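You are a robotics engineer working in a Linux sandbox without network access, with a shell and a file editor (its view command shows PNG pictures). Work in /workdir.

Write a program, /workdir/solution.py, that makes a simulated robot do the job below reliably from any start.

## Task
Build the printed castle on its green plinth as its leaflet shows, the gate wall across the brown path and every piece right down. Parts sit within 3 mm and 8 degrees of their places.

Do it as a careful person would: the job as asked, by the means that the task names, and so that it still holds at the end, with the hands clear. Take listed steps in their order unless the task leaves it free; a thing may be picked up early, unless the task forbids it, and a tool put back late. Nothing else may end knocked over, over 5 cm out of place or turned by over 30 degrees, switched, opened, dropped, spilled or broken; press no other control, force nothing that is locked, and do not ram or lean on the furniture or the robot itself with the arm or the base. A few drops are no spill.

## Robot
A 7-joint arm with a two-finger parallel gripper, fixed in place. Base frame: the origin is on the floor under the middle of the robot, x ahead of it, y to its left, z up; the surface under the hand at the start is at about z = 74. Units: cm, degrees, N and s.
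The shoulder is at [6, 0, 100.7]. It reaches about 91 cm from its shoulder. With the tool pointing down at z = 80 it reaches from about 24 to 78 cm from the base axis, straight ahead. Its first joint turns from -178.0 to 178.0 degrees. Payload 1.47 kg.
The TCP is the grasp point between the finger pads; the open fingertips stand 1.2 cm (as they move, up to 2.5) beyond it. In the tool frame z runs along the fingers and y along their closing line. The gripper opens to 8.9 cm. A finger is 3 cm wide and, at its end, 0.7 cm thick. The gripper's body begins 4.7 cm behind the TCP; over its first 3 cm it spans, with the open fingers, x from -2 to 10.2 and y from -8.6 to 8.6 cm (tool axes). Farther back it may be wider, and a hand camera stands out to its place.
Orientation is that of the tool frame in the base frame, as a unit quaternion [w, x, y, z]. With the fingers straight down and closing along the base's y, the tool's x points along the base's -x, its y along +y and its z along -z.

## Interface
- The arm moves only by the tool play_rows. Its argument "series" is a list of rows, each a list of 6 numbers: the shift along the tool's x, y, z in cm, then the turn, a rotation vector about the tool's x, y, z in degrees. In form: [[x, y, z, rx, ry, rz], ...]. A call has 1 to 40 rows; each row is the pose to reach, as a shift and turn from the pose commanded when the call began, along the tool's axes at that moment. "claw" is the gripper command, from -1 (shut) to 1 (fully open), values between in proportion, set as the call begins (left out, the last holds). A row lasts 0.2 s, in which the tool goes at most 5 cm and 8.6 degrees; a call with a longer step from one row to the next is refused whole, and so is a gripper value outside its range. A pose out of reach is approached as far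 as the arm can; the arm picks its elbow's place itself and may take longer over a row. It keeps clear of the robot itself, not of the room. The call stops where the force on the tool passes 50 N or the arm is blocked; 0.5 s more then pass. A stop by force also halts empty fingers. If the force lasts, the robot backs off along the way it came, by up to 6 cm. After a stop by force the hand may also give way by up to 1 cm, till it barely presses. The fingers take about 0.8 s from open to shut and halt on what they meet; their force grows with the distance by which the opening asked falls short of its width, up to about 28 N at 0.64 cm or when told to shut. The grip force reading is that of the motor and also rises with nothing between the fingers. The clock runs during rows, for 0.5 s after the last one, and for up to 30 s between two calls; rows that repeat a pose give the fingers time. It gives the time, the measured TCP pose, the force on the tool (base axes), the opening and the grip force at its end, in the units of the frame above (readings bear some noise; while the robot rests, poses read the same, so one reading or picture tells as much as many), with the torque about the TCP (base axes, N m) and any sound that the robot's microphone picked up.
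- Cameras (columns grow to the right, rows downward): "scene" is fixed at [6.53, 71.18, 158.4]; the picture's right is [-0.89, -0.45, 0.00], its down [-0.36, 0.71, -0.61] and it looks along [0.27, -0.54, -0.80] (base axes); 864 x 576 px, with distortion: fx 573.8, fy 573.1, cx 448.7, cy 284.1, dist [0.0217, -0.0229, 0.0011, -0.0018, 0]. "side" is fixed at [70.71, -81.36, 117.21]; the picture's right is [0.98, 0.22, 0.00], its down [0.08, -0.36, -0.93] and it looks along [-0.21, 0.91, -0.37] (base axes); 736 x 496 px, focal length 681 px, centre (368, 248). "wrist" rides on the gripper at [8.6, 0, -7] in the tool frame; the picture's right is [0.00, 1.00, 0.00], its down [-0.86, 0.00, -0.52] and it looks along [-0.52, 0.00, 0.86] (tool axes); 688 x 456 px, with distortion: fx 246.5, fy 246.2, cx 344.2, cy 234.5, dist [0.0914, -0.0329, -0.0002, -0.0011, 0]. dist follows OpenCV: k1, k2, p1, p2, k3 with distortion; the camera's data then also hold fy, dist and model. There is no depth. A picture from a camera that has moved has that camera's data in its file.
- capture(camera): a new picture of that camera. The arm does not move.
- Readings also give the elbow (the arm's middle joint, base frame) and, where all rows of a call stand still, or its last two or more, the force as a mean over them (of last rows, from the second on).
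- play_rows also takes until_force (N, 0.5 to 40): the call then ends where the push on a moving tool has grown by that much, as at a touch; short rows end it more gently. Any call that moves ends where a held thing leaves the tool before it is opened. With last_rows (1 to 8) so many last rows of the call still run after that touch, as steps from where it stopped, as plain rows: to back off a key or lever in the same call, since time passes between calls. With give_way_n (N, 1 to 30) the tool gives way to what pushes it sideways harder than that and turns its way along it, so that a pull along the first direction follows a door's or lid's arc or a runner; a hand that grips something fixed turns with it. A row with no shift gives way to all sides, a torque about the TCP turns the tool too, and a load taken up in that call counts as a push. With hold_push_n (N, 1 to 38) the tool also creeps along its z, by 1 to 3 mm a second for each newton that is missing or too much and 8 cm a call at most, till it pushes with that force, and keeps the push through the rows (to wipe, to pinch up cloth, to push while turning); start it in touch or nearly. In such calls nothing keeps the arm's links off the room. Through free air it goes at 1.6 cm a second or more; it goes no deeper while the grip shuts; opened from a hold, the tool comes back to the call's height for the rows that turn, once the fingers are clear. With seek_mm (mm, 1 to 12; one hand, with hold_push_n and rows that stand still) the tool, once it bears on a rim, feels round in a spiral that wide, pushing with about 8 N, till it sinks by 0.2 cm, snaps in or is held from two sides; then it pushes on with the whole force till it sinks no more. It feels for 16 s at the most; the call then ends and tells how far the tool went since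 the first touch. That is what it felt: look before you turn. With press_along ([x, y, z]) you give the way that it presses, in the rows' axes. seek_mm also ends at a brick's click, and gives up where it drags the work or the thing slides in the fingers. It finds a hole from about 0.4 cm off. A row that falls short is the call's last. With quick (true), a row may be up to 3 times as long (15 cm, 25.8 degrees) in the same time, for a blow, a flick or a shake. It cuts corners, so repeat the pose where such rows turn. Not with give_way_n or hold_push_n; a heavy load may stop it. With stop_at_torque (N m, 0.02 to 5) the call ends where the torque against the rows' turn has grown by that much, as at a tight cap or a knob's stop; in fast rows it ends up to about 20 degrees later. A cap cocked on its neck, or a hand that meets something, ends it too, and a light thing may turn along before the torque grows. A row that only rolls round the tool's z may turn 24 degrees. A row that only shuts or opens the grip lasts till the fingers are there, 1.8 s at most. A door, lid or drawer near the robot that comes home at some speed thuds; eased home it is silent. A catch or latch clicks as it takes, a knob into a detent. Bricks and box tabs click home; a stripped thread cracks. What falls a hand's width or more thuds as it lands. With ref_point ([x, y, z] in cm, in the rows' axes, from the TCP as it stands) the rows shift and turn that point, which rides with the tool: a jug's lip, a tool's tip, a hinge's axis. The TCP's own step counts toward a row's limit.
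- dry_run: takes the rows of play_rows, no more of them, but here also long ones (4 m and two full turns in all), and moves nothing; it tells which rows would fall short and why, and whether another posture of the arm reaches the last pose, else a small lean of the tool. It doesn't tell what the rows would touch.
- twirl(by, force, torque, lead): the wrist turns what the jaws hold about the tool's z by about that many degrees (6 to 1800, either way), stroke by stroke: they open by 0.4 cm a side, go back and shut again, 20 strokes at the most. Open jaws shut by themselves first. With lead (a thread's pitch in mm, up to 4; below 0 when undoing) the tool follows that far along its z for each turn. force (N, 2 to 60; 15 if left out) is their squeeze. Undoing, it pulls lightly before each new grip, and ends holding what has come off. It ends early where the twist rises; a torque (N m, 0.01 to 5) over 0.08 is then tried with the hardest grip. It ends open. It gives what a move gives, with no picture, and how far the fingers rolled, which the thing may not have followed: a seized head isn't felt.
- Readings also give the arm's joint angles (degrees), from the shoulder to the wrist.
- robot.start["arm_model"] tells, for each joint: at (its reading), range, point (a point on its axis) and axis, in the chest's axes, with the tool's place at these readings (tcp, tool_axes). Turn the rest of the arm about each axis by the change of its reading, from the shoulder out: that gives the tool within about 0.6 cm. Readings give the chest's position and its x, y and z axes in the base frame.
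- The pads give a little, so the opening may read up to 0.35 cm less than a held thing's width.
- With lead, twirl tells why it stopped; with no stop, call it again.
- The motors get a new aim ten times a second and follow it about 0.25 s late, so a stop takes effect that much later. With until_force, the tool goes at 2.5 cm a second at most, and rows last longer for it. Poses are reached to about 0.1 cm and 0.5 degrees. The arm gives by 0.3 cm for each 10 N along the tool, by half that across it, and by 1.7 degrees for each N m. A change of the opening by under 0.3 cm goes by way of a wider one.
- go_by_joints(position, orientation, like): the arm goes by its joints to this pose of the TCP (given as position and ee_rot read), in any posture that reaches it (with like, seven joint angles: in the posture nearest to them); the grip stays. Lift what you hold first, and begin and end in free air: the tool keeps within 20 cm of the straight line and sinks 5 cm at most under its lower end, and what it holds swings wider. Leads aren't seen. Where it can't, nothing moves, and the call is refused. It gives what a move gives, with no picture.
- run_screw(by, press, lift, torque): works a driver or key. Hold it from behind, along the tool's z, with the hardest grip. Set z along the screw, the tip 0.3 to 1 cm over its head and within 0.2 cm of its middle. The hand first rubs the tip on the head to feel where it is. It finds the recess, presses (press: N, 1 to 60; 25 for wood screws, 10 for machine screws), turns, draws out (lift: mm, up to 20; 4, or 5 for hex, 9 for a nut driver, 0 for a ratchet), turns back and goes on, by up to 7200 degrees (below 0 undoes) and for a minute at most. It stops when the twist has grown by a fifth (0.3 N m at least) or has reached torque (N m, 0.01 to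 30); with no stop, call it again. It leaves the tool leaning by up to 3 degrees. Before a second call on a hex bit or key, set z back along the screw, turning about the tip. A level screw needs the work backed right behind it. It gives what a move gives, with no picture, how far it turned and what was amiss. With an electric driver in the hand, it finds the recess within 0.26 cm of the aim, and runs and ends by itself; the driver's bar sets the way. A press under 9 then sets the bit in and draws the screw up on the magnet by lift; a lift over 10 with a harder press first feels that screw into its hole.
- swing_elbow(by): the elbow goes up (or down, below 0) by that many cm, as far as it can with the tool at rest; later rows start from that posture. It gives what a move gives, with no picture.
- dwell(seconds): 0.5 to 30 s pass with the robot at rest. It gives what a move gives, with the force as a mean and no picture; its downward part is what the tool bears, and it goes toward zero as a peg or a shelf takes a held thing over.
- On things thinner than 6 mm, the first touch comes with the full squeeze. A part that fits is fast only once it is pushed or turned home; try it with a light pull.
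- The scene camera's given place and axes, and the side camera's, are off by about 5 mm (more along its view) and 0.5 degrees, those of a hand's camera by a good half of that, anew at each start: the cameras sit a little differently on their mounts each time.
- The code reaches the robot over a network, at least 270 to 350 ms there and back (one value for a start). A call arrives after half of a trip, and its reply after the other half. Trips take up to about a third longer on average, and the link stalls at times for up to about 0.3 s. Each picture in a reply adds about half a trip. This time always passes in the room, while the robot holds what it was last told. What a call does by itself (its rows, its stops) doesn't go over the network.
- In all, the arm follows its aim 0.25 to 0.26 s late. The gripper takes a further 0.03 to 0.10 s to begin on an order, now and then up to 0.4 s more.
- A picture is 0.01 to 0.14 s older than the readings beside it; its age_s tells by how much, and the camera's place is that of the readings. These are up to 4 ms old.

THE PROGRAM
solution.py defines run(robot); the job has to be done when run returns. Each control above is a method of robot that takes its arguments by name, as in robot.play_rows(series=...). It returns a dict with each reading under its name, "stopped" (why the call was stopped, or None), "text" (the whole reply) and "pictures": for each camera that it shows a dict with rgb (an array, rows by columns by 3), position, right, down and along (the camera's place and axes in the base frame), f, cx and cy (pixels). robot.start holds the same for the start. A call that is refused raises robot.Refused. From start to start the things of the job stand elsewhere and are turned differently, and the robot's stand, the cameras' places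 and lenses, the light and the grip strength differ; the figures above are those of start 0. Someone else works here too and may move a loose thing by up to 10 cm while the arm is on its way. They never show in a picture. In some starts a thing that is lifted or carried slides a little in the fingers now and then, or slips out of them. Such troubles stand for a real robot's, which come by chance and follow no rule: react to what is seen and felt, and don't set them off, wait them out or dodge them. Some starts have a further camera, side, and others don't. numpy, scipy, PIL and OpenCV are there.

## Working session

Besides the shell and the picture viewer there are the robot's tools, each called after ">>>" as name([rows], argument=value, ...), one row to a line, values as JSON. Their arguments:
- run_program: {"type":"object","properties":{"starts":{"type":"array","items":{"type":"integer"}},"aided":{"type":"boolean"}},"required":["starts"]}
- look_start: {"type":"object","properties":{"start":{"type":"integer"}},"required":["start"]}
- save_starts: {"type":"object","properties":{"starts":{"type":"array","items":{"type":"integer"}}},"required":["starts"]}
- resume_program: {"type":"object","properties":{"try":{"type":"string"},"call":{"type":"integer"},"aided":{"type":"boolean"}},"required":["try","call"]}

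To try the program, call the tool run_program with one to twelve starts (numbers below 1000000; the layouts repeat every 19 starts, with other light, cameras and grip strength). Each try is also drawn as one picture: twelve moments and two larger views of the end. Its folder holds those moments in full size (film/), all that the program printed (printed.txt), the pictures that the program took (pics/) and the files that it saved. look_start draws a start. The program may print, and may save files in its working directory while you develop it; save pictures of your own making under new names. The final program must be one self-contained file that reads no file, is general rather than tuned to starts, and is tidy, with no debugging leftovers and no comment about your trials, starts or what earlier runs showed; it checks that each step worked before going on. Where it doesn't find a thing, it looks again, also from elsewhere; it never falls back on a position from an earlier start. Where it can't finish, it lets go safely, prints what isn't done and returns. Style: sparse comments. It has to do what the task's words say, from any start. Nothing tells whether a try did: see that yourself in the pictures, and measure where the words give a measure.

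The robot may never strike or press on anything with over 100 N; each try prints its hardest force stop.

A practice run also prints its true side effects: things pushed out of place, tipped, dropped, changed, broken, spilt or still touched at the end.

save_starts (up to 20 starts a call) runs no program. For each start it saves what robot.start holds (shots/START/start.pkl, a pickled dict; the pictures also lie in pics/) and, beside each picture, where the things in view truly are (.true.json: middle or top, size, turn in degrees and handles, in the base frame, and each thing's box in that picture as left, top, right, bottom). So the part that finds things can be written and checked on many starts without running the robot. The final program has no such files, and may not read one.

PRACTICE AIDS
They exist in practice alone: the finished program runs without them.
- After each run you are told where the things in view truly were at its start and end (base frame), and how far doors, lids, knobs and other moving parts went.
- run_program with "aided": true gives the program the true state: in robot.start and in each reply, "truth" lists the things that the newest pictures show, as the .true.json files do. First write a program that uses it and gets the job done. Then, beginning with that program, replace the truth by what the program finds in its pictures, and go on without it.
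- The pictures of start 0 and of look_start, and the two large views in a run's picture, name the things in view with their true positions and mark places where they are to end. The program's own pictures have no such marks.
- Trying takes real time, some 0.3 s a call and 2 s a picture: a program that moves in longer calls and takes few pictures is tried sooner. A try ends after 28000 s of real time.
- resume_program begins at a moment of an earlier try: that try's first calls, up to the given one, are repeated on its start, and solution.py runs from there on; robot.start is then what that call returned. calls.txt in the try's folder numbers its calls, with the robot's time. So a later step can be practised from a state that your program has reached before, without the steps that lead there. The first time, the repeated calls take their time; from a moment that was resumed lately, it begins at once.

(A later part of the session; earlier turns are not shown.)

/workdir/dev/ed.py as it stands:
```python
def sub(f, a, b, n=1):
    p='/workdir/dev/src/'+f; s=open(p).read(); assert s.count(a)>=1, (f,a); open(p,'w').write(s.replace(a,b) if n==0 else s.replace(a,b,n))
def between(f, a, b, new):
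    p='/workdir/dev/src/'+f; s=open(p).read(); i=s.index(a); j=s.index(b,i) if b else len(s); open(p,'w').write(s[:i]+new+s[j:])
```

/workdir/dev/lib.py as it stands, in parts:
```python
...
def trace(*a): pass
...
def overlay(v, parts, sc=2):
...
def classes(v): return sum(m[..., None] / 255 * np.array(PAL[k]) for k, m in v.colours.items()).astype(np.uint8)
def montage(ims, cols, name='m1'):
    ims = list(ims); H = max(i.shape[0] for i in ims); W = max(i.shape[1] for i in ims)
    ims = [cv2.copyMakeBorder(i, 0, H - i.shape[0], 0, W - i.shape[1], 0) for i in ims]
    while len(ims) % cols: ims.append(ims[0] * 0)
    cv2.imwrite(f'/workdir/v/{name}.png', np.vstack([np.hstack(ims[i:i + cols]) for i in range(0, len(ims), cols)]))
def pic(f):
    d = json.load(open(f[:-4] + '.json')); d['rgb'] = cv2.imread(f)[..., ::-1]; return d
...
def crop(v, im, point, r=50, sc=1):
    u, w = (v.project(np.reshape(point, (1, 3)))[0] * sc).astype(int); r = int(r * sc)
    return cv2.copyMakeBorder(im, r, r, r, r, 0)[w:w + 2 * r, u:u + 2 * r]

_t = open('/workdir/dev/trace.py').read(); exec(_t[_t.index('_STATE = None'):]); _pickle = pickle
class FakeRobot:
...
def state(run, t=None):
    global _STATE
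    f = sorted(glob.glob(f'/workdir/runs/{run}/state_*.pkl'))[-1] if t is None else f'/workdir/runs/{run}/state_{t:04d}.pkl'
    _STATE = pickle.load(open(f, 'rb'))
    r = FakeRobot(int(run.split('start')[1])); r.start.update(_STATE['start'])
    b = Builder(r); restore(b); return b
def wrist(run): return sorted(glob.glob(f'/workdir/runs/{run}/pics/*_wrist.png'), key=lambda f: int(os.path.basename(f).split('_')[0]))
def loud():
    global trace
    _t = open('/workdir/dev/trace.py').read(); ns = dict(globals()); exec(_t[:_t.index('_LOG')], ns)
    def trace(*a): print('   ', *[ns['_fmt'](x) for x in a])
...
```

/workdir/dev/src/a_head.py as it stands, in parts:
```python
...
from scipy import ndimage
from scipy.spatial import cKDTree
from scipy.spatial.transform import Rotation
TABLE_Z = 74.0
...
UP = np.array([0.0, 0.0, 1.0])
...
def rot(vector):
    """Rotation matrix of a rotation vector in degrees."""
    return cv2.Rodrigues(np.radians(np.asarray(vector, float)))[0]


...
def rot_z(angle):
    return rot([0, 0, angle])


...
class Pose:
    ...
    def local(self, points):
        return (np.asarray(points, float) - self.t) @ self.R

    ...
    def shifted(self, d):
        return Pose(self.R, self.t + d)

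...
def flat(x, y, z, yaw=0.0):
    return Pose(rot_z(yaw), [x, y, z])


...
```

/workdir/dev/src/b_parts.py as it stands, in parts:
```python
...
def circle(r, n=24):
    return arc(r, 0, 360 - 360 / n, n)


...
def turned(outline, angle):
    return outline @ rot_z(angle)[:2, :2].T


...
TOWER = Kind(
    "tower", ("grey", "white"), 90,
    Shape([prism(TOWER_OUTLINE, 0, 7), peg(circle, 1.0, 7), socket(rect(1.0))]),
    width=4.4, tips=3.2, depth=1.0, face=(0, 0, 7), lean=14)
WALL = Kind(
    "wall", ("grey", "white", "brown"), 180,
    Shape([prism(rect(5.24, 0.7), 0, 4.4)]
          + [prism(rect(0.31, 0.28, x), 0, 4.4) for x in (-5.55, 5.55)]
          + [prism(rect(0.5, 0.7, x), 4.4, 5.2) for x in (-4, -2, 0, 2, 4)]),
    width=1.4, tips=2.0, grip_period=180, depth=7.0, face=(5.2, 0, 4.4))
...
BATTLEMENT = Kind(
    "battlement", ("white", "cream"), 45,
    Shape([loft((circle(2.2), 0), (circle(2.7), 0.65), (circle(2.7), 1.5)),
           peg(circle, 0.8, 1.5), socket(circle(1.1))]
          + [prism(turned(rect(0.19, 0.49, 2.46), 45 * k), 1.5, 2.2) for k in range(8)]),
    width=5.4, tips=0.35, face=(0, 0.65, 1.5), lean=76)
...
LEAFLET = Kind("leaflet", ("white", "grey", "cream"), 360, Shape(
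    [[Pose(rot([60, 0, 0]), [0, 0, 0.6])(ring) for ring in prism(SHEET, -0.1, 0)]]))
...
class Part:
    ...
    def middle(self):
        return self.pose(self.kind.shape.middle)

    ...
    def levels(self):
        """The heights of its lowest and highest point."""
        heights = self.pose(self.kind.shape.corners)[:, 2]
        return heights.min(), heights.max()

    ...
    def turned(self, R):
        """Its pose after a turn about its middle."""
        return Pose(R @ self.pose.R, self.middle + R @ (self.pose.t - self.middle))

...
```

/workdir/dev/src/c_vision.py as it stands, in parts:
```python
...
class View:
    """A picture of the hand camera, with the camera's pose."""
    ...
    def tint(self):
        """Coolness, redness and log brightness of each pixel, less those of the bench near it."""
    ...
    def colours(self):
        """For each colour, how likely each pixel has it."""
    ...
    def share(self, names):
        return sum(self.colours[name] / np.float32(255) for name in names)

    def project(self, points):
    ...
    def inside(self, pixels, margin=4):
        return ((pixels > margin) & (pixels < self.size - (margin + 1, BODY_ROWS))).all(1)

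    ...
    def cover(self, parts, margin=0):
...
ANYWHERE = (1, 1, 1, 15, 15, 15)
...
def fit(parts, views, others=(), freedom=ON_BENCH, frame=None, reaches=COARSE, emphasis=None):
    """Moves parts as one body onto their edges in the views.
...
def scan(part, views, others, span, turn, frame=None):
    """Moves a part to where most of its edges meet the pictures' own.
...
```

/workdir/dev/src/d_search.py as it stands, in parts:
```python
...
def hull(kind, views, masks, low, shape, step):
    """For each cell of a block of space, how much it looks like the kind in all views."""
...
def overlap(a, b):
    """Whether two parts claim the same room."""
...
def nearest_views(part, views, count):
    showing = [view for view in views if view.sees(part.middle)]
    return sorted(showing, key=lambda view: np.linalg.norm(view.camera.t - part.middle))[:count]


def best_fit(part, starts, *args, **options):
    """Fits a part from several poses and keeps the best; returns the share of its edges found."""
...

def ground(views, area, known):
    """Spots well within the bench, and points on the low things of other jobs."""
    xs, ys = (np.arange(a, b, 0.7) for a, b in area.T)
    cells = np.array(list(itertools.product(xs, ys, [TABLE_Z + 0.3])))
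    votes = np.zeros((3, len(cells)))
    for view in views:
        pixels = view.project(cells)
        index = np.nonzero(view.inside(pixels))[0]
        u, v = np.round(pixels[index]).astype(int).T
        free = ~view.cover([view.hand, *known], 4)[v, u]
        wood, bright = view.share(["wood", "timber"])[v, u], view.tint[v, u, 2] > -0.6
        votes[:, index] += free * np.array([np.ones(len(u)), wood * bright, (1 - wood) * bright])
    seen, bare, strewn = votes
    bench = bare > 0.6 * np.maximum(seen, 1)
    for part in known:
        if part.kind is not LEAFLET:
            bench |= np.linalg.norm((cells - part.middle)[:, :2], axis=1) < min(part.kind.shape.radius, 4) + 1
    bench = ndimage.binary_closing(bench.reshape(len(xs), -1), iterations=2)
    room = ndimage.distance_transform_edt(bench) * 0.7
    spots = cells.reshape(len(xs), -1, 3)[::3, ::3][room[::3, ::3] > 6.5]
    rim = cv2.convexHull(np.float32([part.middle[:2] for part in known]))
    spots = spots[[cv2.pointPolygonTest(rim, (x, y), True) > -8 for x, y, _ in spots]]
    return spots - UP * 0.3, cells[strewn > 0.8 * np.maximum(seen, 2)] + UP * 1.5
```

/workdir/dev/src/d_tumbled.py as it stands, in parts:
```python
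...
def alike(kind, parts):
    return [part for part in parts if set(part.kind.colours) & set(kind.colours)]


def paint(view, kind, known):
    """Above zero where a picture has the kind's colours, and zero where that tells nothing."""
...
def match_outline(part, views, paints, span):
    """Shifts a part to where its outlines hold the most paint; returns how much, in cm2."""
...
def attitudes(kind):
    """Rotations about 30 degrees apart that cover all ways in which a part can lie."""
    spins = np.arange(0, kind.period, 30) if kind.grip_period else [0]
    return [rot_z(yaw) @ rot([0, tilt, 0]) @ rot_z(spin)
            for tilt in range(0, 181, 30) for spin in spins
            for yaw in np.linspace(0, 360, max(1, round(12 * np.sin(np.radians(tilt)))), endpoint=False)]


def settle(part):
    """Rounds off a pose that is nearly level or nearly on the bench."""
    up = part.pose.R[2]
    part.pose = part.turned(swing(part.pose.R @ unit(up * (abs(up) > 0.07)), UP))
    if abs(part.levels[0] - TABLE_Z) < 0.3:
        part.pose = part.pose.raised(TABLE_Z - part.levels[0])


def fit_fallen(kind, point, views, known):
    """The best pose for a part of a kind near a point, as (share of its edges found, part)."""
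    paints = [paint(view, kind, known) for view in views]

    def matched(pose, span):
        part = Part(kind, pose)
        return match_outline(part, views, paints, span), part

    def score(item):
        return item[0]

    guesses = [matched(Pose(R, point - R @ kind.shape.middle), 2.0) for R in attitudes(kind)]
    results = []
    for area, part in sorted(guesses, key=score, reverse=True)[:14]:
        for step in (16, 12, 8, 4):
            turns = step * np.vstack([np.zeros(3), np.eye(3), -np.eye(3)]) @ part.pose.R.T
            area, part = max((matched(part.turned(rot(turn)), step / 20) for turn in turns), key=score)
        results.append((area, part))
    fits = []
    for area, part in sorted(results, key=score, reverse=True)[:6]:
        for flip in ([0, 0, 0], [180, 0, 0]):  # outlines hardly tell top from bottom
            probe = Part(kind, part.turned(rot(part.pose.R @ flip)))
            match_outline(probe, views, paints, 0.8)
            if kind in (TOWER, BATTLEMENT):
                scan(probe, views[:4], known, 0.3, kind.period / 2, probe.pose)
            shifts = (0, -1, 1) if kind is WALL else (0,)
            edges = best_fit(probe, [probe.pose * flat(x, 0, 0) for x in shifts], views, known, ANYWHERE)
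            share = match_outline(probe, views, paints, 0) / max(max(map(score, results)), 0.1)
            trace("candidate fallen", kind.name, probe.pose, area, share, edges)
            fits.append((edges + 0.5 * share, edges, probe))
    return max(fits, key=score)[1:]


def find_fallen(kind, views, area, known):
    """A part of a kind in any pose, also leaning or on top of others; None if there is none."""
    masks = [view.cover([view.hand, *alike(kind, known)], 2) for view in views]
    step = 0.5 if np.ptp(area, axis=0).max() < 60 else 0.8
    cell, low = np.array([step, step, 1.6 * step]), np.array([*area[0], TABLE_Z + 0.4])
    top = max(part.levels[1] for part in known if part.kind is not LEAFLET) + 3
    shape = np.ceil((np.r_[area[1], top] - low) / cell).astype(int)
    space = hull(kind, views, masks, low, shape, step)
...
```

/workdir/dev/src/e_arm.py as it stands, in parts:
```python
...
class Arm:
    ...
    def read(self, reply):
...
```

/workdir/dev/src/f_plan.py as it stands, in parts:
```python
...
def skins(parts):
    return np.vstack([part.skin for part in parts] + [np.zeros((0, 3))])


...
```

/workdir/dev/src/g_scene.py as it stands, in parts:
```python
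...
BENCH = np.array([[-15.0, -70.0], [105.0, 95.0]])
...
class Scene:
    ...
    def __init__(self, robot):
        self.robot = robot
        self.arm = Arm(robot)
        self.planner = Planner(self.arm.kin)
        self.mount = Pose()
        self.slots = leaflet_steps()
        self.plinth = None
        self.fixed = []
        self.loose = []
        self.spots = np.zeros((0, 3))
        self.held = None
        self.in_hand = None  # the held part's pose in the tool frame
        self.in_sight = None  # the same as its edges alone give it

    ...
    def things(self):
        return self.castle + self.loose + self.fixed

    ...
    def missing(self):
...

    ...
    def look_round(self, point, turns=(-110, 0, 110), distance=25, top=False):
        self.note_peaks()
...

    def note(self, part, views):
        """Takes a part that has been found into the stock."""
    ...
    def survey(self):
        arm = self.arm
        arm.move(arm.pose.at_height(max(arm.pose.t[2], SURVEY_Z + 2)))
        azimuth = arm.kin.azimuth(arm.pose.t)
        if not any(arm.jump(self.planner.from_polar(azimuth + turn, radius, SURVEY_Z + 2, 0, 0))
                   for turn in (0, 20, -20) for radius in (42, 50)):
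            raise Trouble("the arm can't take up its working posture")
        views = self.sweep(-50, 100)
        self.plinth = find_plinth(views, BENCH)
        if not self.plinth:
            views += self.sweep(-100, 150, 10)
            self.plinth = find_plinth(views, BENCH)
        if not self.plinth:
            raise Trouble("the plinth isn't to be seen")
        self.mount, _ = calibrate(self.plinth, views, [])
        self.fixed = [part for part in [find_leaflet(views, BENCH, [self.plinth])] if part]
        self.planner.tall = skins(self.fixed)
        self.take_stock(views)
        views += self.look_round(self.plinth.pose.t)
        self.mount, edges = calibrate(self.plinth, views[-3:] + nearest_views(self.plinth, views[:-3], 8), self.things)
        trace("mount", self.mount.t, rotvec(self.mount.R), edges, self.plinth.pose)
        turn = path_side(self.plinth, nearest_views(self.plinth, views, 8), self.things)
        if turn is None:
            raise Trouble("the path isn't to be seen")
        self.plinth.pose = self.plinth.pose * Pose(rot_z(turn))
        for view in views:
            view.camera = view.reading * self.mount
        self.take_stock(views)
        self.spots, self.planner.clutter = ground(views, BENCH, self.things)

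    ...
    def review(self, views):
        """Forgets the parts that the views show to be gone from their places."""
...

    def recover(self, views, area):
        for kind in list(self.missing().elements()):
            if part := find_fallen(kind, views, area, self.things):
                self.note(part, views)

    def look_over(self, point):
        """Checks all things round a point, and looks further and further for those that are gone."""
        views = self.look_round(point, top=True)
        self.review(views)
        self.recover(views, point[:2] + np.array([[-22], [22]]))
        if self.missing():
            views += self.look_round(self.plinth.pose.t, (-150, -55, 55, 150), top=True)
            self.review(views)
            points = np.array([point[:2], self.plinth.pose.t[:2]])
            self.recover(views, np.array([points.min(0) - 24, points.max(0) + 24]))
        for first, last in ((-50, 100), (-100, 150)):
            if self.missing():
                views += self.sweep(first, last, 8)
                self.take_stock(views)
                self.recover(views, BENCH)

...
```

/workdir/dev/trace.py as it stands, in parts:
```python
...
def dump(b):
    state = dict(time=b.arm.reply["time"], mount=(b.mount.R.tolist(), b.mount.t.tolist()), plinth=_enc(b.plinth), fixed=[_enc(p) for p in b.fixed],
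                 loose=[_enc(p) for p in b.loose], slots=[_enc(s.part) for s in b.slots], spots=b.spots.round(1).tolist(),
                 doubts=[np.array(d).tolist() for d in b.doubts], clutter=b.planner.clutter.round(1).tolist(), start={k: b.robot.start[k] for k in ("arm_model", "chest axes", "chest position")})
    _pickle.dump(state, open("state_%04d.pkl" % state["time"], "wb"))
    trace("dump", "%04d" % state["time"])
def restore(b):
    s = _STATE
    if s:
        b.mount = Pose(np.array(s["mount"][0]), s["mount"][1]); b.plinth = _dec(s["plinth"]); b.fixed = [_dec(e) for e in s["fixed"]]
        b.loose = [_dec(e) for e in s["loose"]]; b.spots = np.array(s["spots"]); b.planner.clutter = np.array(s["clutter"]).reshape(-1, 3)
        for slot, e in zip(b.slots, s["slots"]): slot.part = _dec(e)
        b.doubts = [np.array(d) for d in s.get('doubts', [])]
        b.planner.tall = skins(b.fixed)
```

View /workdir/v/m1.png

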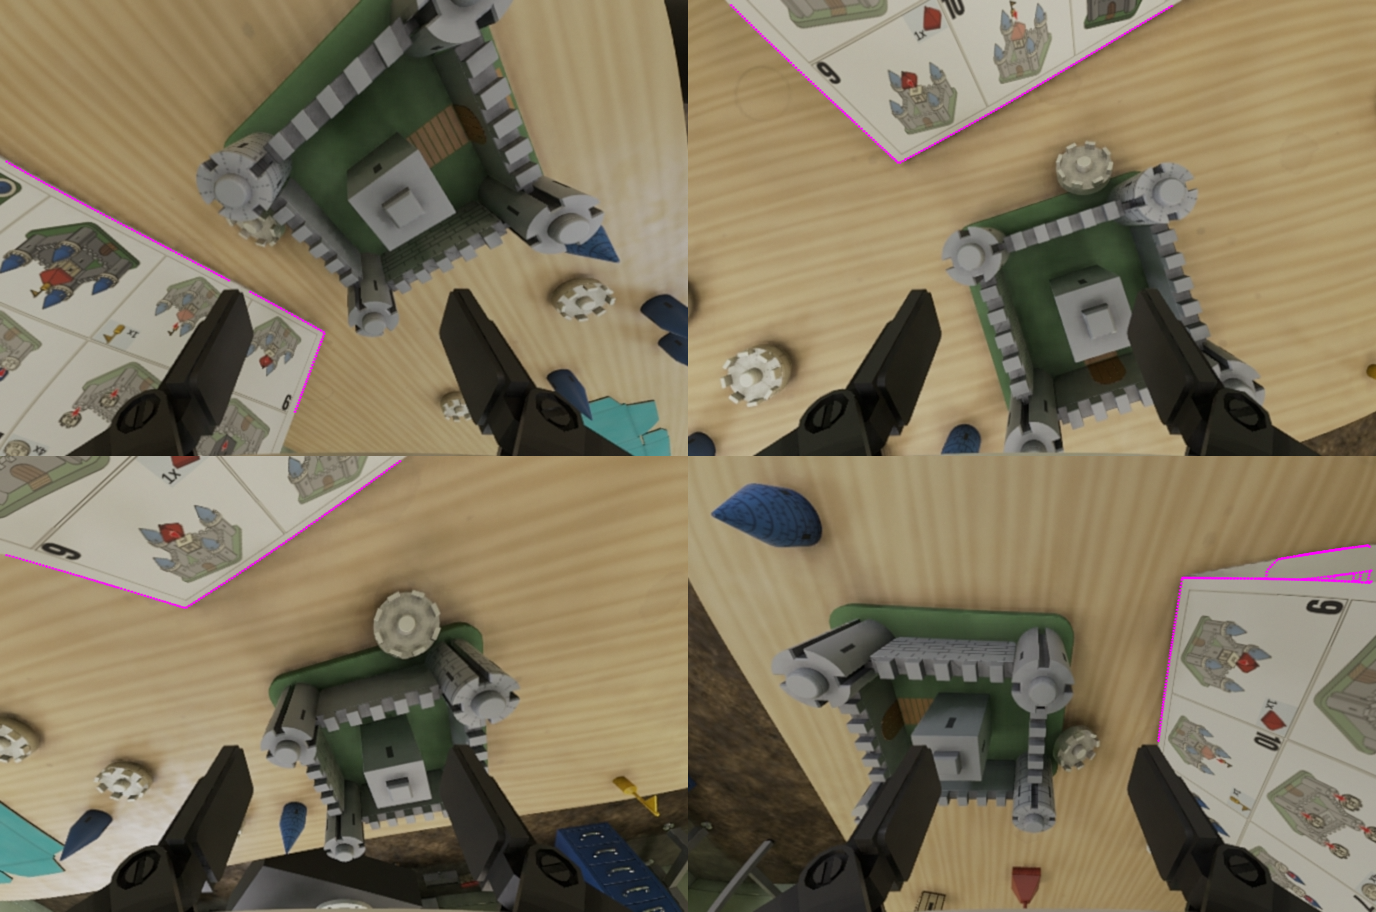

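```bash
cd /workdir && awk '/dump 0399/{f=1} f' runs/012_start11/trace.txt | grep -v " play \| stays \| swing" | cut -c1-120 | awk '/candidate fallen/{if($NF>b){b=$NF;l=$0}; next} {if(l)print l; l="";b=0; print}' | head -50; cat > /tmp/t21.py <<'EOF'
exec(open('/workdir/dev/lib.py').read())
b=state('012_start11',417)
n=0
for l in open('/workdir/runs/012_start11/trace.txt'):
    if ' look ' in l: n+=1
    if 'dump 0417' in l: break
fs=wrist('012_start11'); print(n,len(fs),fs[n+1])
vs=[View(pic(f),8.87,b.mount) for f in fs[n+1:n+5]]
montage([overlay(v,b.loose,1) for v in vs],2)
EOF
python3 /tmp/t21.py
```

```text
 567 dump 0399
 567 STEP tower 5.26 <10.81 40.87 74.00 yaw 41.1 tilt 0.0> [0.00 0.00] 6.60
 574 look <10.76 40.91 86.75 yaw 41.1 tilt 179.9>
 574 confirm tower 0.80 [0.03, -0.04, 0.0] -0.37
 581 look <10.78 40.84 79.53 yaw 41.1 tilt 179.9>
 581 confirm tower 0.62 [-0.06, -0.06, 0.0] 0.07
 581 miss [0.05, -0.05, 0.01]
 588 look <10.77 40.87 79.55 yaw 41.0 tilt 179.7>
 589 gripped 0.75 [0.06, 0.02, -0.02] [-0.15, -0.01, -0.28]
 589 held tower 0.78 [0.04, 0.01, -0.06] [-0.04, -0.26, -0.09] 
 596 NOTE dev drop 8 27
 596 TROUBLE slip tower <12.48 40.76 84.09 yaw 41.2 tilt 0.1>
 596 dump 0417
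 603 look <16.23 38.63 90.30 yaw -28.9 tilt 179.9>
 612 look <11.96 37.32 90.56 yaw 80.9 tilt 150.3>
 618 look <13.16 45.08 90.31 yaw 81.1 tilt 179.8>
 627 look <8.18 39.90 90.41 yaw -168.9 tilt 179.8>
 627 candidate peak tower [-0.41, 19.95, 76.01] 0.97
 629 candidate fallen tower <6.27 20.63 75.74 yaw -172.8 tilt 62.0> 49.16 0.90 0.07
 631 candidate peak tower [5.09, 19.96, 76.36] 0.93
 632 candidate fallen tower <6.13 19.77 75.46 yaw 173.2 tilt 73.5> 50.90 0.72 0.13
 634 candidate peak tower [1.84, 20.94, 79.45] 0.91
 636 candidate fallen tower <6.10 20.10 75.79 yaw 174.1 tilt 69.9> 50.90 0.86 0.09
 638 candidate peak tower [7.2, 21.08, 79.38] 0.88
 640 candidate fallen tower <-0.60 20.99 77.18 yaw -6.0 tilt 104.0> 51.05 0.74 0.13
 642 candidate peak tower [10.7, 19.69, 75.57] 0.86
 644 candidate fallen tower <8.50 17.94 79.91 yaw -114.3 tilt 112.7> 49.61 0.99 0.06
 645 candidate peak tower [6.4, 23.69, 82.43] 0.83
 647 candidate fallen tower <1.17 21.53 77.74 yaw -110.4 tilt 79.0> 50.77 0.97 0.05
 649 candidate peak turret [0.97, 55.1, 75.56] 0.96
 650 candidate fallen turret <1.04 55.11 73.98 yaw 116.7 tilt 0.2> 11.80 0.95 0.95
 650 found turret <1.05 55.10 74.00 yaw 176.0 tilt 0.0> 0.00
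 680 look <45.82 30.53 88.40 yaw -174.7 tilt 179.8>
 688 look <50.21 35.07 88.34 yaw 89.7 tilt 179.8>
 694 look <47.47 28.76 94.62 yaw 35.1 tilt 150.1>
 700 look <54.40 29.28 88.45 yaw -19.6 tilt 179.8>
 709 look <48.27 26.73 88.40 yaw -115.1 tilt 179.8>
 709 castle <50.18 30.77 74.00 yaw -41.5 tilt 0.0> 0.77 2184
 710 candidate peak tower [-0.3, 17.13, 75.7] 0.97
 712 candidate fallen tower <6.59 19.82 75.53 yaw 176.1 tilt 79.5> 49.84 0.75 0.14
 714 candidate peak tower [-4.44, 13.55, 75.41] 0.93
 715 candidate fallen tower <3.48 13.84 76.42 yaw 134.1 tilt 67.0> 50.13 0.93 0.12
 715 candidate peak tower [5.38, 17.83, 75.98] 0.91
 718 candidate fallen tower <6.17 19.81 75.51 yaw 173.3 tilt 74.1> 50.75 0.74 0.12
 719 candidate peak tower [3.14, 12.03, 75.41] 0.90
 721 candidate fallen tower <-0.90 16.70 78.58 yaw -14.4 tilt 106.8> 51.58 0.96 0.08
 721 candidate peak tower [1.43, 20.46, 79.03] 0.89
 724 candidate fallen tower <6.23 19.85 75.57 yaw 174.1 tilt 75.3> 50.79 0.76 0.13
 725 candidate peak tower [7.26, 20.59, 79.27] 0.86
 727 candidate fallen tower <-0.65 20.94 77.11 yaw -5.1 tilt 102.8> 50.89 0.76 0.14
68 339 /workdir/runs/012_start11/pics/254_wrist.png
```

View /workdir/v/m1.png

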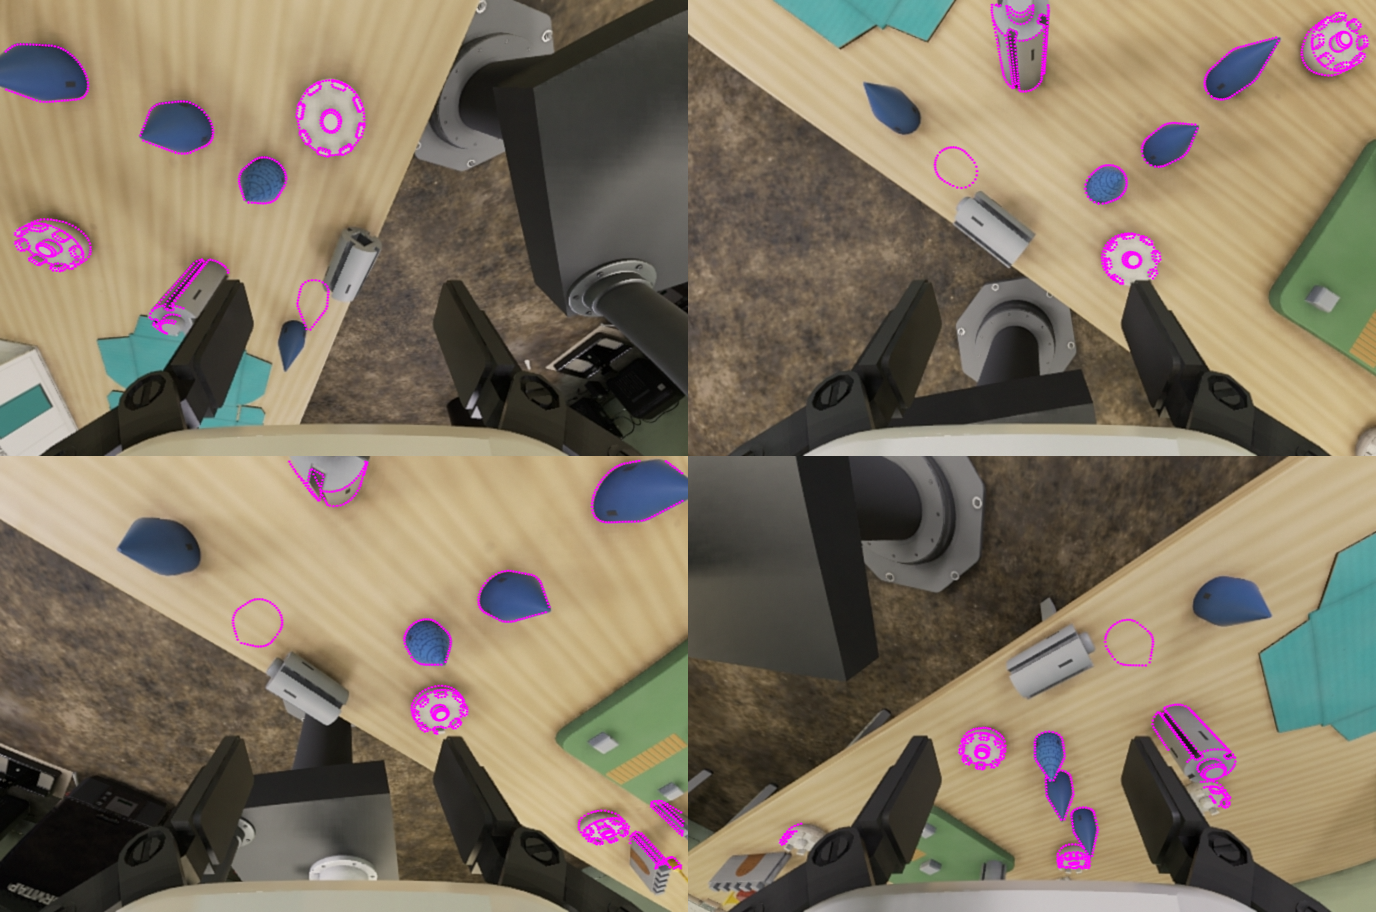

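```bash
cd /workdir && cat /tmp/t12.py; cat > /tmp/e1.py <<'EOF'
exec(open('/workdir/dev/ed.py').read())
sub('a_head.py','from scipy.spatial import cKDTree','from scipy.spatial import Delaunay, cKDTree')
between('d_search.py','def ground(',None,'''def ground(views, area, known):
    """Points where a part could lie, spots well within the bench, and points on other jobs' things."""
    xs, ys = (np.arange(a, b, 0.7) for a, b in area.T)
    cells = np.array(list(itertools.product(xs, ys, [TABLE_Z])))
    votes = np.zeros((3, len(cells)))
    for view in views:
        pixels = view.project(cells + UP * 0.3)
        index = np.nonzero(view.inside(pixels))[0]
        u, v = np.round(pixels[index]).astype(int).T
        free = ~view.cover([view.hand, *known], 4)[v, u]
        wood, bright = view.share(["wood", "timber"])[v, u], view.tint[v, u, 2] > -0.6
        votes[:, index] += free * np.array([np.ones(len(u)), wood * bright, (1 - wood) * bright])
    seen, bare, strewn = votes
    bench, in_sight = bare > 0.6 * np.maximum(seen, 1), np.ones(len(cells), bool)
    for part in known:
        x, y, _ = part.pose.local(cells).T
        if part.kind is LEAFLET:
            in_sight &= (abs(x) > 21) | (y < 3)
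        else:
            bench |= np.hypot(x, y) < min(part.kind.shape.radius, 4) + 1
    bench = ndimage.binary_closing(bench.reshape(len(xs), -1), iterations=2)
    room = ndimage.distance_transform_edt(bench) * 0.7
    spots = cells.reshape(len(xs), -1, 3)[::3, ::3][room[::3, ::3] > 6.5]
    top = Delaunay(np.vstack([spots, *(part.middle for part in known)])[:, :2])
    top = cells[(top.find_simplex(cells[:, :2]) >= 0) & in_sight]
    rim = cv2.convexHull(np.float32([part.middle[:2] for part in known]))
    spots = spots[[cv2.pointPolygonTest(rim, (x, y), True) > -8 for x, y, _ in spots]]
    return top, spots, cells[strewn > 0.8 * np.maximum(seen, 2)] + UP * 1.8


''')
EOF
python3 /tmp/e1.py; cat > /tmp/t22.py <<'EOF'
exec(open('/workdir/dev/lib.py').read())
ims=[]
for s in (0,1,2,5,8,9,10,11):
    run=f'012_start{s}'
    t=int(sorted(glob.glob(f'/workdir/runs/{run}/state_*.pkl'))[0][-8:-4]); b=state(run,t)
    n=0
    for l in open(f'/workdir/runs/{run}/trace.txt'):
        if ' look ' in l: n+=1
        if ' dump ' in l: break
    vs=[View(pic(f),8.87,b.mount) for f in wrist(run)[1:n+1]]
    top,spots,cl=ground(vs,BENCH,b.things)
    im=np.zeros((170*2,125*2,3),np.uint8)
    for P,c in ((top,(90,90,90)),(spots,(0,200,0)),(cl,(0,0,255)),(skins(b.things),(255,200,0))):
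        for x,y,_ in P: cv2.circle(im,(int((x+17)*2),int((97-y)*2)),1 if P is top else 0,c,-1)
    ims.append(im)
montage(ims,4)
EOF
python3 /tmp/t22.py
```

```text
exec(open('/workdir/dev/lib.py').read())
b=state('011_start0')
views=[View(pic(f),8.87,b.mount) for f in wrist('011_start0')[-3:]]
loud()
_tr=trace
def trace(*a):
    if not a[0].startswith('candidate'): _tr(*a)
t=time.time()
b.review(views)
b.recover(views,np.array([51,29.5])+np.array([[-22],[22]]))
print(time.time()-t, b.missing())
def co(part,move,place):
    print(part.pose.t, move.left, move.cost, tool_angles((part.pose * move.grasp.tool).R), tool_angles((place * move.released * move.grasp.held).R), place.t, move.released.tilt); return True
b.carry_out=co
b.free([p for p in b.loose if not p.standing])
print(time.time()-t)
```

View /workdir/v/m1.png

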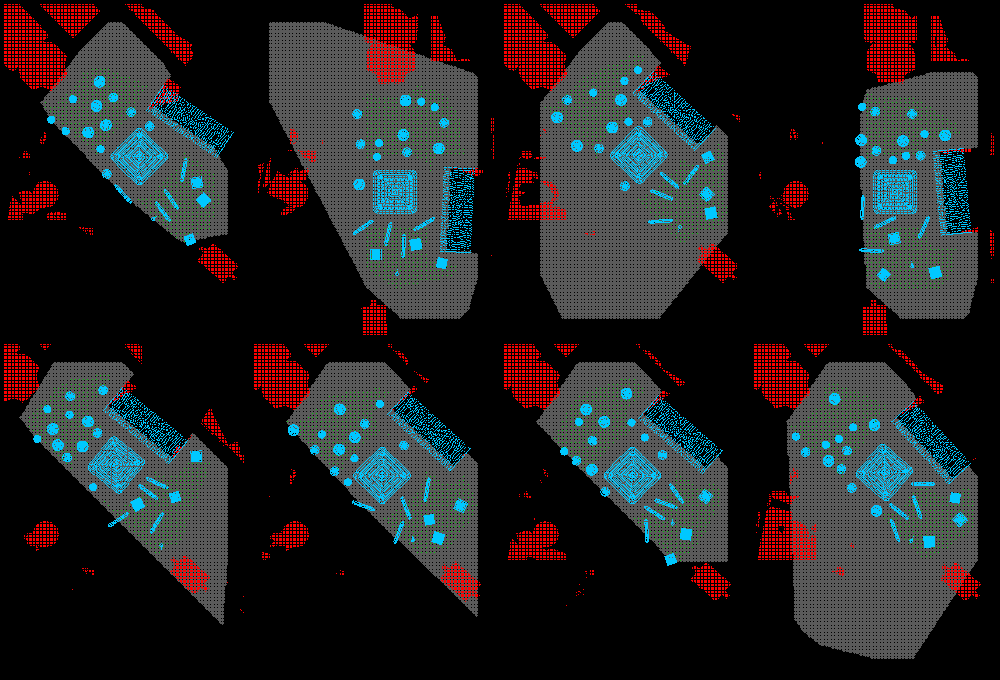

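```bash
cd /workdir && cat > /tmp/e1.py <<'EOF'
exec(open('/workdir/dev/ed.py').read())
between('d_search.py','def ground(',None,'''def ground(views, area, known):
    """Points where a part could lie, spots well within the bench, and points on other jobs' things."""
    xs, ys = (np.arange(a, b, 0.7) for a, b in area.T)
    cells = np.array(list(itertools.product(xs, ys, [TABLE_Z])))
    votes = np.zeros((3, len(cells)))
    for view in views:
        pixels = view.project(cells + UP * 0.3)
        index = np.nonzero(view.inside(pixels))[0]
        u, v = np.round(pixels[index]).astype(int).T
        free = ~view.cover([view.hand, *known], 4)[v, u]
        wood, bright = view.share(["wood", "timber"])[v, u], view.tint[v, u, 2] > -0.6
        votes[:, index] += free * np.array([np.ones(len(u)), wood * bright, (1 - wood) * bright])
    seen, bare, strewn = votes
    under, behind = np.zeros((2, len(cells)), bool)
    for part in known:
        local, corners = part.pose.local(cells)[:, :2], part.kind.shape.corners[:, :2]
        if part.kind is LEAFLET:
            behind |= (abs(local[:, 0]) < 21) & (local[:, 1] > 3)
        else:
            under |= (abs(local) < abs(corners).max(0) + 1.5).all(1)
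    bench = (under | (bare > 0.6 * np.maximum(seen, 1)) & ~behind).reshape(len(xs), -1)
    room = ndimage.distance_transform_edt(ndimage.binary_closing(bench, iterations=2)) * 0.7
    patches = ndimage.label(room > 1.5)[0].ravel()
    top = np.isin(patches, patches[under]) & (patches > 0)
    rim = ConvexHull([part.middle[:2] for part in known]).equations
    near = (cells[:, :2] @ rim[:, :2].T + rim[:, 2]).max(1) < 8
    spots = cells[top & near & (room.ravel() > 6.5)][::7]
    return cells[top], spots, cells[strewn > 0.8 * np.maximum(seen, 2)] + UP * 1.8


''')
sub('a_head.py','import Delaunay, cKDTree','import ConvexHull, cKDTree')
EOF
python3 /tmp/e1.py; python3 /tmp/t22.py
```

```text
(no output)
```

View /workdir/v/m1.png

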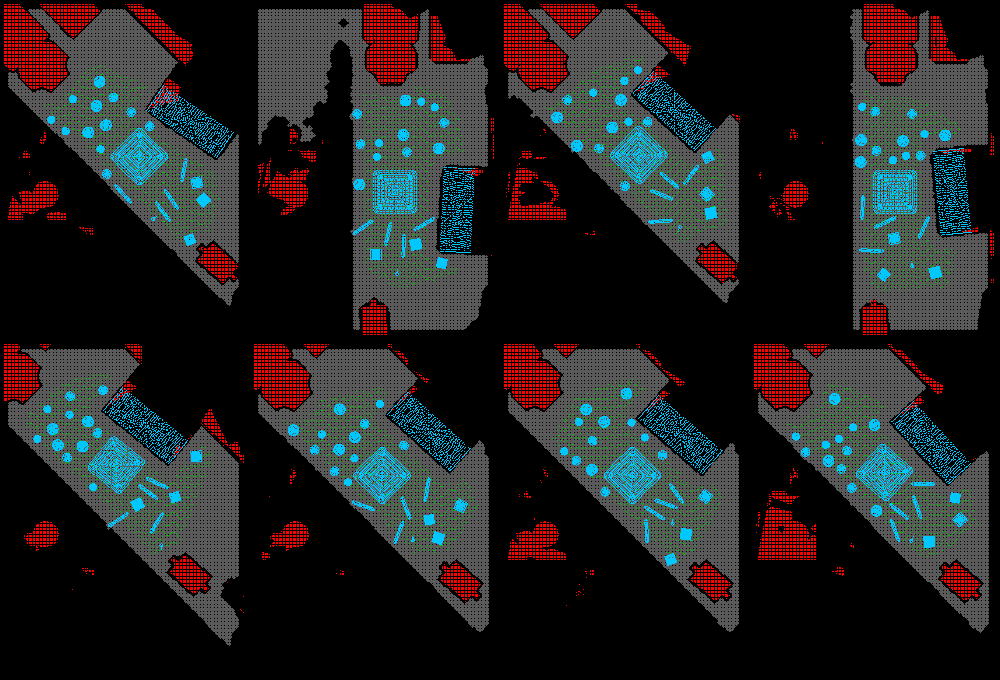

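```bash
cd /workdir && cat > /tmp/e1.py <<'EOF'
exec(open('/workdir/dev/ed.py').read())
between('d_tumbled.py','def fit_fallen(',None,'''def fit_fallen(kind, point, views, known):
    """The best pose for a part of a kind near a point, as (share of its edges found, part)."""
    paints = [paint(view, kind, known) for view in views]

    def matched(pose, span):
        part = Part(kind, pose)
        return match_outline(part, views, paints, span), part

    def score(item):
        return item[0]

    def fitted(pose):
        probe = Part(kind, pose)
        if kind in (TOWER, BATTLEMENT):
            scan(probe, views[:4], known, 0.3, kind.period / 2, probe.pose)
        shifts = (0, -1, 1) if kind is WALL else (0,)
        edges = best_fit(probe, [probe.pose * flat(x, 0, 0) for x in shifts], views, known, ANYWHERE)
        share = match_outline(probe, views, paints, 0) / max(max(map(score, results)), 0.1)
        trace("candidate fallen", kind.name, probe.pose, share, edges)
        return edges + 0.3 * np.clip(share, 0, 1), edges, probe

    guesses = [matched(Pose(R, point - R @ kind.shape.middle), 2.0) for R in attitudes(kind)]
    results = []
    for area, part in sorted(guesses, key=score, reverse=True)[:14]:
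        for step in (16, 12, 8, 4):
            turns = step * np.vstack([np.zeros(3), np.eye(3), -np.eye(3)]) @ part.pose.R.T
            area, part = max((matched(part.turned(rot(turn)), step / 20) for turn in turns), key=score)
        results.append((area, part))
    fits = [fitted(matched(part.turned(rot(part.pose.R @ flip)), 0.8)[1].pose)
            for _, part in sorted(results, key=score, reverse=True)[:6]
            for flip in ([0, 0, 0], [180, 0, 0])]  # outlines hardly tell top from bottom
    random = np.random.default_rng(0)
    for attempt in range(30):  # in shade the colours mislead, so the edges must find their way
        fits.sort(key=score, reverse=True)
        if not 0.25 < fits[0][1] < 0.66:
            break
        part = fits[attempt % 3][2]
        fits.append(fitted(part.turned(rot(random.normal(0, 14, 3))).shifted(random.normal(0, 0.4, 3))))
    return max(fits, key=score)[1:]


def likely_places(kind, views, area, known, bench):
    """Yields the points round which the pictures have most of a kind's colours."""
    masks = [view.cover([view.hand, *alike(kind, known)], 2) for view in views]
    step = 0.5 if np.ptp(area, axis=0).max() < 60 else 0.8
    cell, low = np.array([step, step, 1.6 * step]), np.array([*area[0], TABLE_Z + 0.4])
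    top = max(part.levels[1] for part in known if part.kind is not LEAFLET) + 3
    shape = np.ceil((np.r_[area[1], top] - low) / cell).astype(int)
    space = hull(kind, views, masks, low, shape, step)
    space = ndimage.gaussian_filter(space, kind.face[2] / 7 / cell + 0.6, mode="nearest")
    cells = low + np.indices(shape).reshape(3, -1).T * cell
    beyond = cKDTree(bench[:, :2]).query(cells[::shape[2], :2])[0].reshape(*shape[:2], 1)
    space = (space - np.clip(0.15 * (beyond - 3), 0, 0.65)).ravel() - 0.005 * (cells[:, 2] - TABLE_Z)
    while space.max() > 0.2:
        near = np.linalg.norm(cells - cells[space.argmax()], axis=1) < kind.shape.radius
        point = np.average(cells[near], 0, (space[near] - space.max() / 2).clip(0))
        trace("candidate peak", kind.name, point, space.max())
        space[near] = 0
        yield point


def find_fallen(kind, views, area, known, bench):
    """A part of a kind in any pose, also leaning or on others, as (share of its edges found, part)."""
    best = 0, None
    for point in itertools.islice(likely_places(kind, views, area, known, bench), 5):
        showing = nearest_views(Part(kind, Pose(None, point - kind.shape.middle)), views, 6)
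        if len(showing) > 1:
            edges, part = fit_fallen(kind, point, showing, known)
            if edges > best[0] and not any(overlap(part, other) for other in known):
                best = edges, part
            if best[0] > 0.62:
                break
    return best


''')
between('g_scene.py','    def recover(','    def look_over(','''    def recover(self, views, area):
        """Finds the missing parts in an area; a doubtful one is looked at again from near by."""
        for kind in list(self.missing().elements()):
            edges, part = find_fallen(kind, views, area, self.things, self.bench)
            if 0.3 < edges < 0.62:
                views += self.look_round(part.middle, (-70, 70), 20, top=True)
                edges, part = find_fallen(kind, views, part.middle[:2] + [[-7], [7]], self.things, self.bench)
            if edges > 0.5:
                settle(part)
                self.note(part, views)

''')
sub('g_scene.py','self.spots, self.planner.clutter = ground','self.bench, self.spots, self.planner.clutter = ground')
sub('g_scene.py','        self.spots = np.zeros((0, 3))\n','        self.bench = self.spots = np.zeros((0, 3))\n')
p='/workdir/dev/trace.py'; s=open(p).read()
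s=s.replace('spots=b.spots.round(1).tolist(),','spots=b.spots.round(1).tolist(), bench=b.bench[::9].round(1).tolist(),').replace("        b.doubts = [np","        b.bench = np.array(s.get('bench', []))\n        b.doubts = [np")
open(p,'w').write(s)
EOF
python3 /tmp/e1.py; cat >> dev/lib.py <<'EOF'

def looks(run, t):
    """Number of pictures taken before the dump at time t (None: the end)."""
    n = 0
    for l in open(f'/workdir/runs/{run}/trace.txt'):
        n += ' look ' in l
        if t is not None and f'dump {t:04d}' in l: break
    return n
def times(run): return [int(f[-8:-4]) for f in sorted(glob.glob(f'/workdir/runs/{run}/state_*.pkl'))]
def step_views(run, t, b):
    T = times(run) + [None]
    return [View(pic(f), 8.87, b.mount) for f in wrist(run)[1 + looks(run, t):1 + looks(run, T[T.index(t) + 1])]]
def with_bench(run, b):
    if not len(b.bench):
        t = times(run)[0]; b0 = state(run, t)
        b.bench = ground([View(pic(f), 8.87, b.mount) for f in wrist(run)[1:looks(run, t) + 1]], BENCH, b0.things)[0]
    return b
EOF
cat > /tmp/t23.py <<'EOF'
exec(open('/workdir/dev/lib.py').read())
loud(); _tr=trace
def trace(*a):
    if a[0] not in ('candidate fallen','stays'): _tr(*a)
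for run,t,pt in (('012_start0',812,(56.5,25.3)),('012_start11',417,(12.4,40.7)),('012_start10',1217,(50.9,21.5))):
    b=with_bench(run,state(run,t)); vs=step_views(run,t,b)[:4 if t!=1217 else 9]
    b.look_round=lambda *a,**k: print('   LOOK',a[0]) or []
    t0=time.time(); b.review(vs); b.recover(vs,np.array(pt)+[[-22],[22]]); print(run,time.time()-t0,[k.name for k in b.missing()])
EOF
OMP_NUM_THREADS=1 python3 /tmp/t23.py
```

```text
    castle <52.68 18.65 74.00 yaw -45.1 tilt 0.0> 0.69 539
    candidate peak battlement [64.86, 24.58, 75.33] 0.69
    candidate peak battlement [63.88, 24.03, 77.01] 0.61
    candidate peak battlement [65.7, 22.26, 74.4] 0.51
    candidate peak battlement [59.53, 46.4, 78.16] 0.39
    found battlement <59.88 48.24 77.69 yaw -30.9 tilt 78.5> 0.00
012_start0 38.49139595031738 []
    candidate peak tower [8.76, 41.69, 76.07] 0.81
    found tower <11.32 39.21 76.20 yaw -137.6 tilt 90.0> 0.00
    candidate peak turret [0.98, 55.11, 75.6] 0.96
    found turret <1.05 55.10 74.00 yaw 175.6 tilt 0.0> 0.00
012_start11 5.693612337112427 []
    castle <49.20 29.35 74.00 yaw -45.1 tilt 0.0> 0.45 1355
    NOTE gone gate wall <43.89 24.06 75.60 yaw -45.1 tilt 0.0>
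    NOTE gone wall <54.49 24.04 75.60 yaw -135.1 tilt 0.0>
    NOTE gone wall <43.90 34.66 75.60 yaw -135.1 tilt 0.0>
    NOTE gone wall <54.50 34.65 75.60 yaw -45.1 tilt 0.0>
    NOTE gone tower <38.59 29.37 75.60 yaw 44.9 tilt 0.0>
    NOTE gone tower <49.21 39.96 75.60 yaw -45.1 tilt 0.0>
    NOTE gone tower <59.80 29.34 75.60 yaw 44.9 tilt 0.0>
    candidate peak tower [51.53, 31.49, 78.78] 0.93
    candidate peak tower [51.42, 32.04, 74.89] 0.87
    candidate peak tower [58.42, 17.72, 75.43] 0.87
    candidate peak tower [41.39, 40.58, 75.1] 0.86
    candidate peak tower [38.54, 37.6, 75.3] 0.84
    candidate peak tower [51.53, 31.49, 78.78] 0.93
    candidate peak tower [51.42, 32.04, 74.89] 0.87
    candidate peak tower [58.42, 17.72, 75.43] 0.87
    candidate peak tower [41.39, 40.58, 75.1] 0.86
    candidate peak tower [38.54, 37.6, 75.3] 0.84
    candidate peak tower [51.53, 31.49, 78.78] 0.93
    candidate peak tower [51.42, 32.04, 74.89] 0.87
    candidate peak tower [58.42, 17.72, 75.43] 0.87
    candidate peak tower [41.39, 40.58, 75.1] 0.86
    candidate peak tower [38.54, 37.6, 75.3] 0.84
    candidate peak wall [58.19, 17.8, 75.68] 0.97
    found wall <58.46 20.28 75.88 yaw -12.6 tilt 95.6> -0.32
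    candidate peak wall [51.61, 31.68, 78.38] 0.96
    candidate peak wall [41.01, 40.09, 75.32] 0.95
    found wall <41.75 37.97 74.70 yaw -137.0 tilt 90.0> -0.33
    candidate peak wall [51.61, 31.68, 78.39] 0.96
    candidate peak wall [31.09, 34.49, 76.07] 0.86
    candidate peak wall [33.24, 32.74, 78.5] 0.76
    candidate peak wall [57.22, 34.54, 76.33] 0.69
    candidate peak wall [52.13, 38.08, 75.48] 0.68
   LOOK [31.42 33.17 76.78]
    candidate peak wall [30.99, 34.08, 76.13] 0.84
    candidate peak wall [34.05, 32.86, 79.85] 0.56
    candidate peak wall [26.69, 30.28, 74.86] 0.34
    candidate peak wall [37.81, 29.59, 74.9] 0.31
    candidate peak wall [31.37, 29.47, 86.18] 0.22
    candidate peak wall [51.61, 31.68, 78.39] 0.96
    candidate peak wall [31.09, 34.49, 76.07] 0.86
    candidate peak wall [33.24, 32.74, 78.5] 0.76
    candidate peak wall [57.22, 34.54, 76.33] 0.69
    candidate peak wall [52.13, 38.08, 75.48] 0.68
   LOOK [31.42 33.17 76.78]
    candidate peak wall [30.99, 34.08, 76.13] 0.84
    candidate peak wall [34.05, 32.86, 79.85] 0.56
    candidate peak wall [26.69, 30.28, 74.86] 0.34
    candidate peak wall [37.81, 29.59, 74.9] 0.31
    candidate peak wall [31.37, 29.47, 86.18] 0.22
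    candidate peak keep [51.58, 31.58, 78.46] 0.94
    found keep <48.84 29.11 79.75 yaw 37.9 tilt 104.0> 0.00
    candidate peak battlement [29.68, 30.85, 76.35] 0.76
    candidate peak battlement [31.69, 31.69, 77.91] 0.62
    candidate peak battlement [29.15, 33.03, 75.3] 0.51
    candidate peak battlement [32.93, 33.15, 79.34] 0.41
    candidate peak battlement [31.08, 34.37, 77.81] 0.34
   LOOK [28.83 31.32 76.37]
    candidate peak battlement [27.61, 31.28, 75.04] 0.80
    candidate peak battlement [29.93, 30.84, 76.62] 0.70
    candidate peak battlement [31.77, 32.13, 78.01] 0.58
    candidate peak battlement [28.36, 33.39, 75.04] 0.55
    candidate peak battlement [33.09, 33.09, 79.59] 0.41
012_start10 328.06831431388855 ['tower', 'wall', 'battlement', 'turret']
```

```bash
cd /workdir && cat > /tmp/t24.py <<'EOF'
exec(open('/workdir/dev/lib.py').read())
run,t='012_start0',812
b=state(run,t); vs=step_views(run,t,b)[:4]
b.review(vs)
rng=np.random.default_rng(0); res=[]
t0=time.time()
for yaw in range(-60,61,20):
  for tilt in (20,30,40,50):
    R=rot_z(yaw+45)@rot([0,tilt,0]); p=Part(BATTLEMENT,Pose(R,np.array([64.3,24.4,76.0])-R@BATTLEMENT.shape.middle))
    scan(p,vs,b.things,0.5,22.5,p.pose)
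    _,e,n=fit([p],vs,b.things,ANYWHERE)
    res.append((e,n,p))
res.sort(key=lambda r:-r[0]); print(time.time()-t0)
for e,n,p in res[:6]: print(round(e,2),n,p.middle,p.pose.R[:,2],p.pose.tilt)
p=res[0][2]
montage([crop(v,overlay(v,[p],3),p.middle,50,3) for v in vs]+[crop(v,cv2.resize(classes(v),None,fx=3,fy=3),p.middle,50,3) for v in vs],4)
g=Part(BATTLEMENT,state(run,834).loose[-1].pose); print(fit([g],vs,b.things,ANYWHERE)[1:])
EOF
OMP_NUM_THREADS=1 python3 /tmp/t24.py
```

```text
7.049335956573486
0.75 966 [64.25 24.35 76.07] [0.33 0.33 0.88] 27.800692463315873
0.75 967 [64.25 24.35 76.07] [0.33 0.33 0.88] 27.810791864135126
0.75 963 [64.25 24.35 76.07] [0.33 0.33 0.89] 27.736206137895373
0.75 966 [64.25 24.35 76.07] [0.33 0.33 0.88] 27.79641975160062
0.74 956 [64.25 24.35 76.06] [0.33 0.33 0.89] 27.537108715162468
0.67 937 [64.28 24.35 76.05] [0.3  0.33 0.9 ] 26.387452910595464
(np.float32(0.63950723), 154)
```

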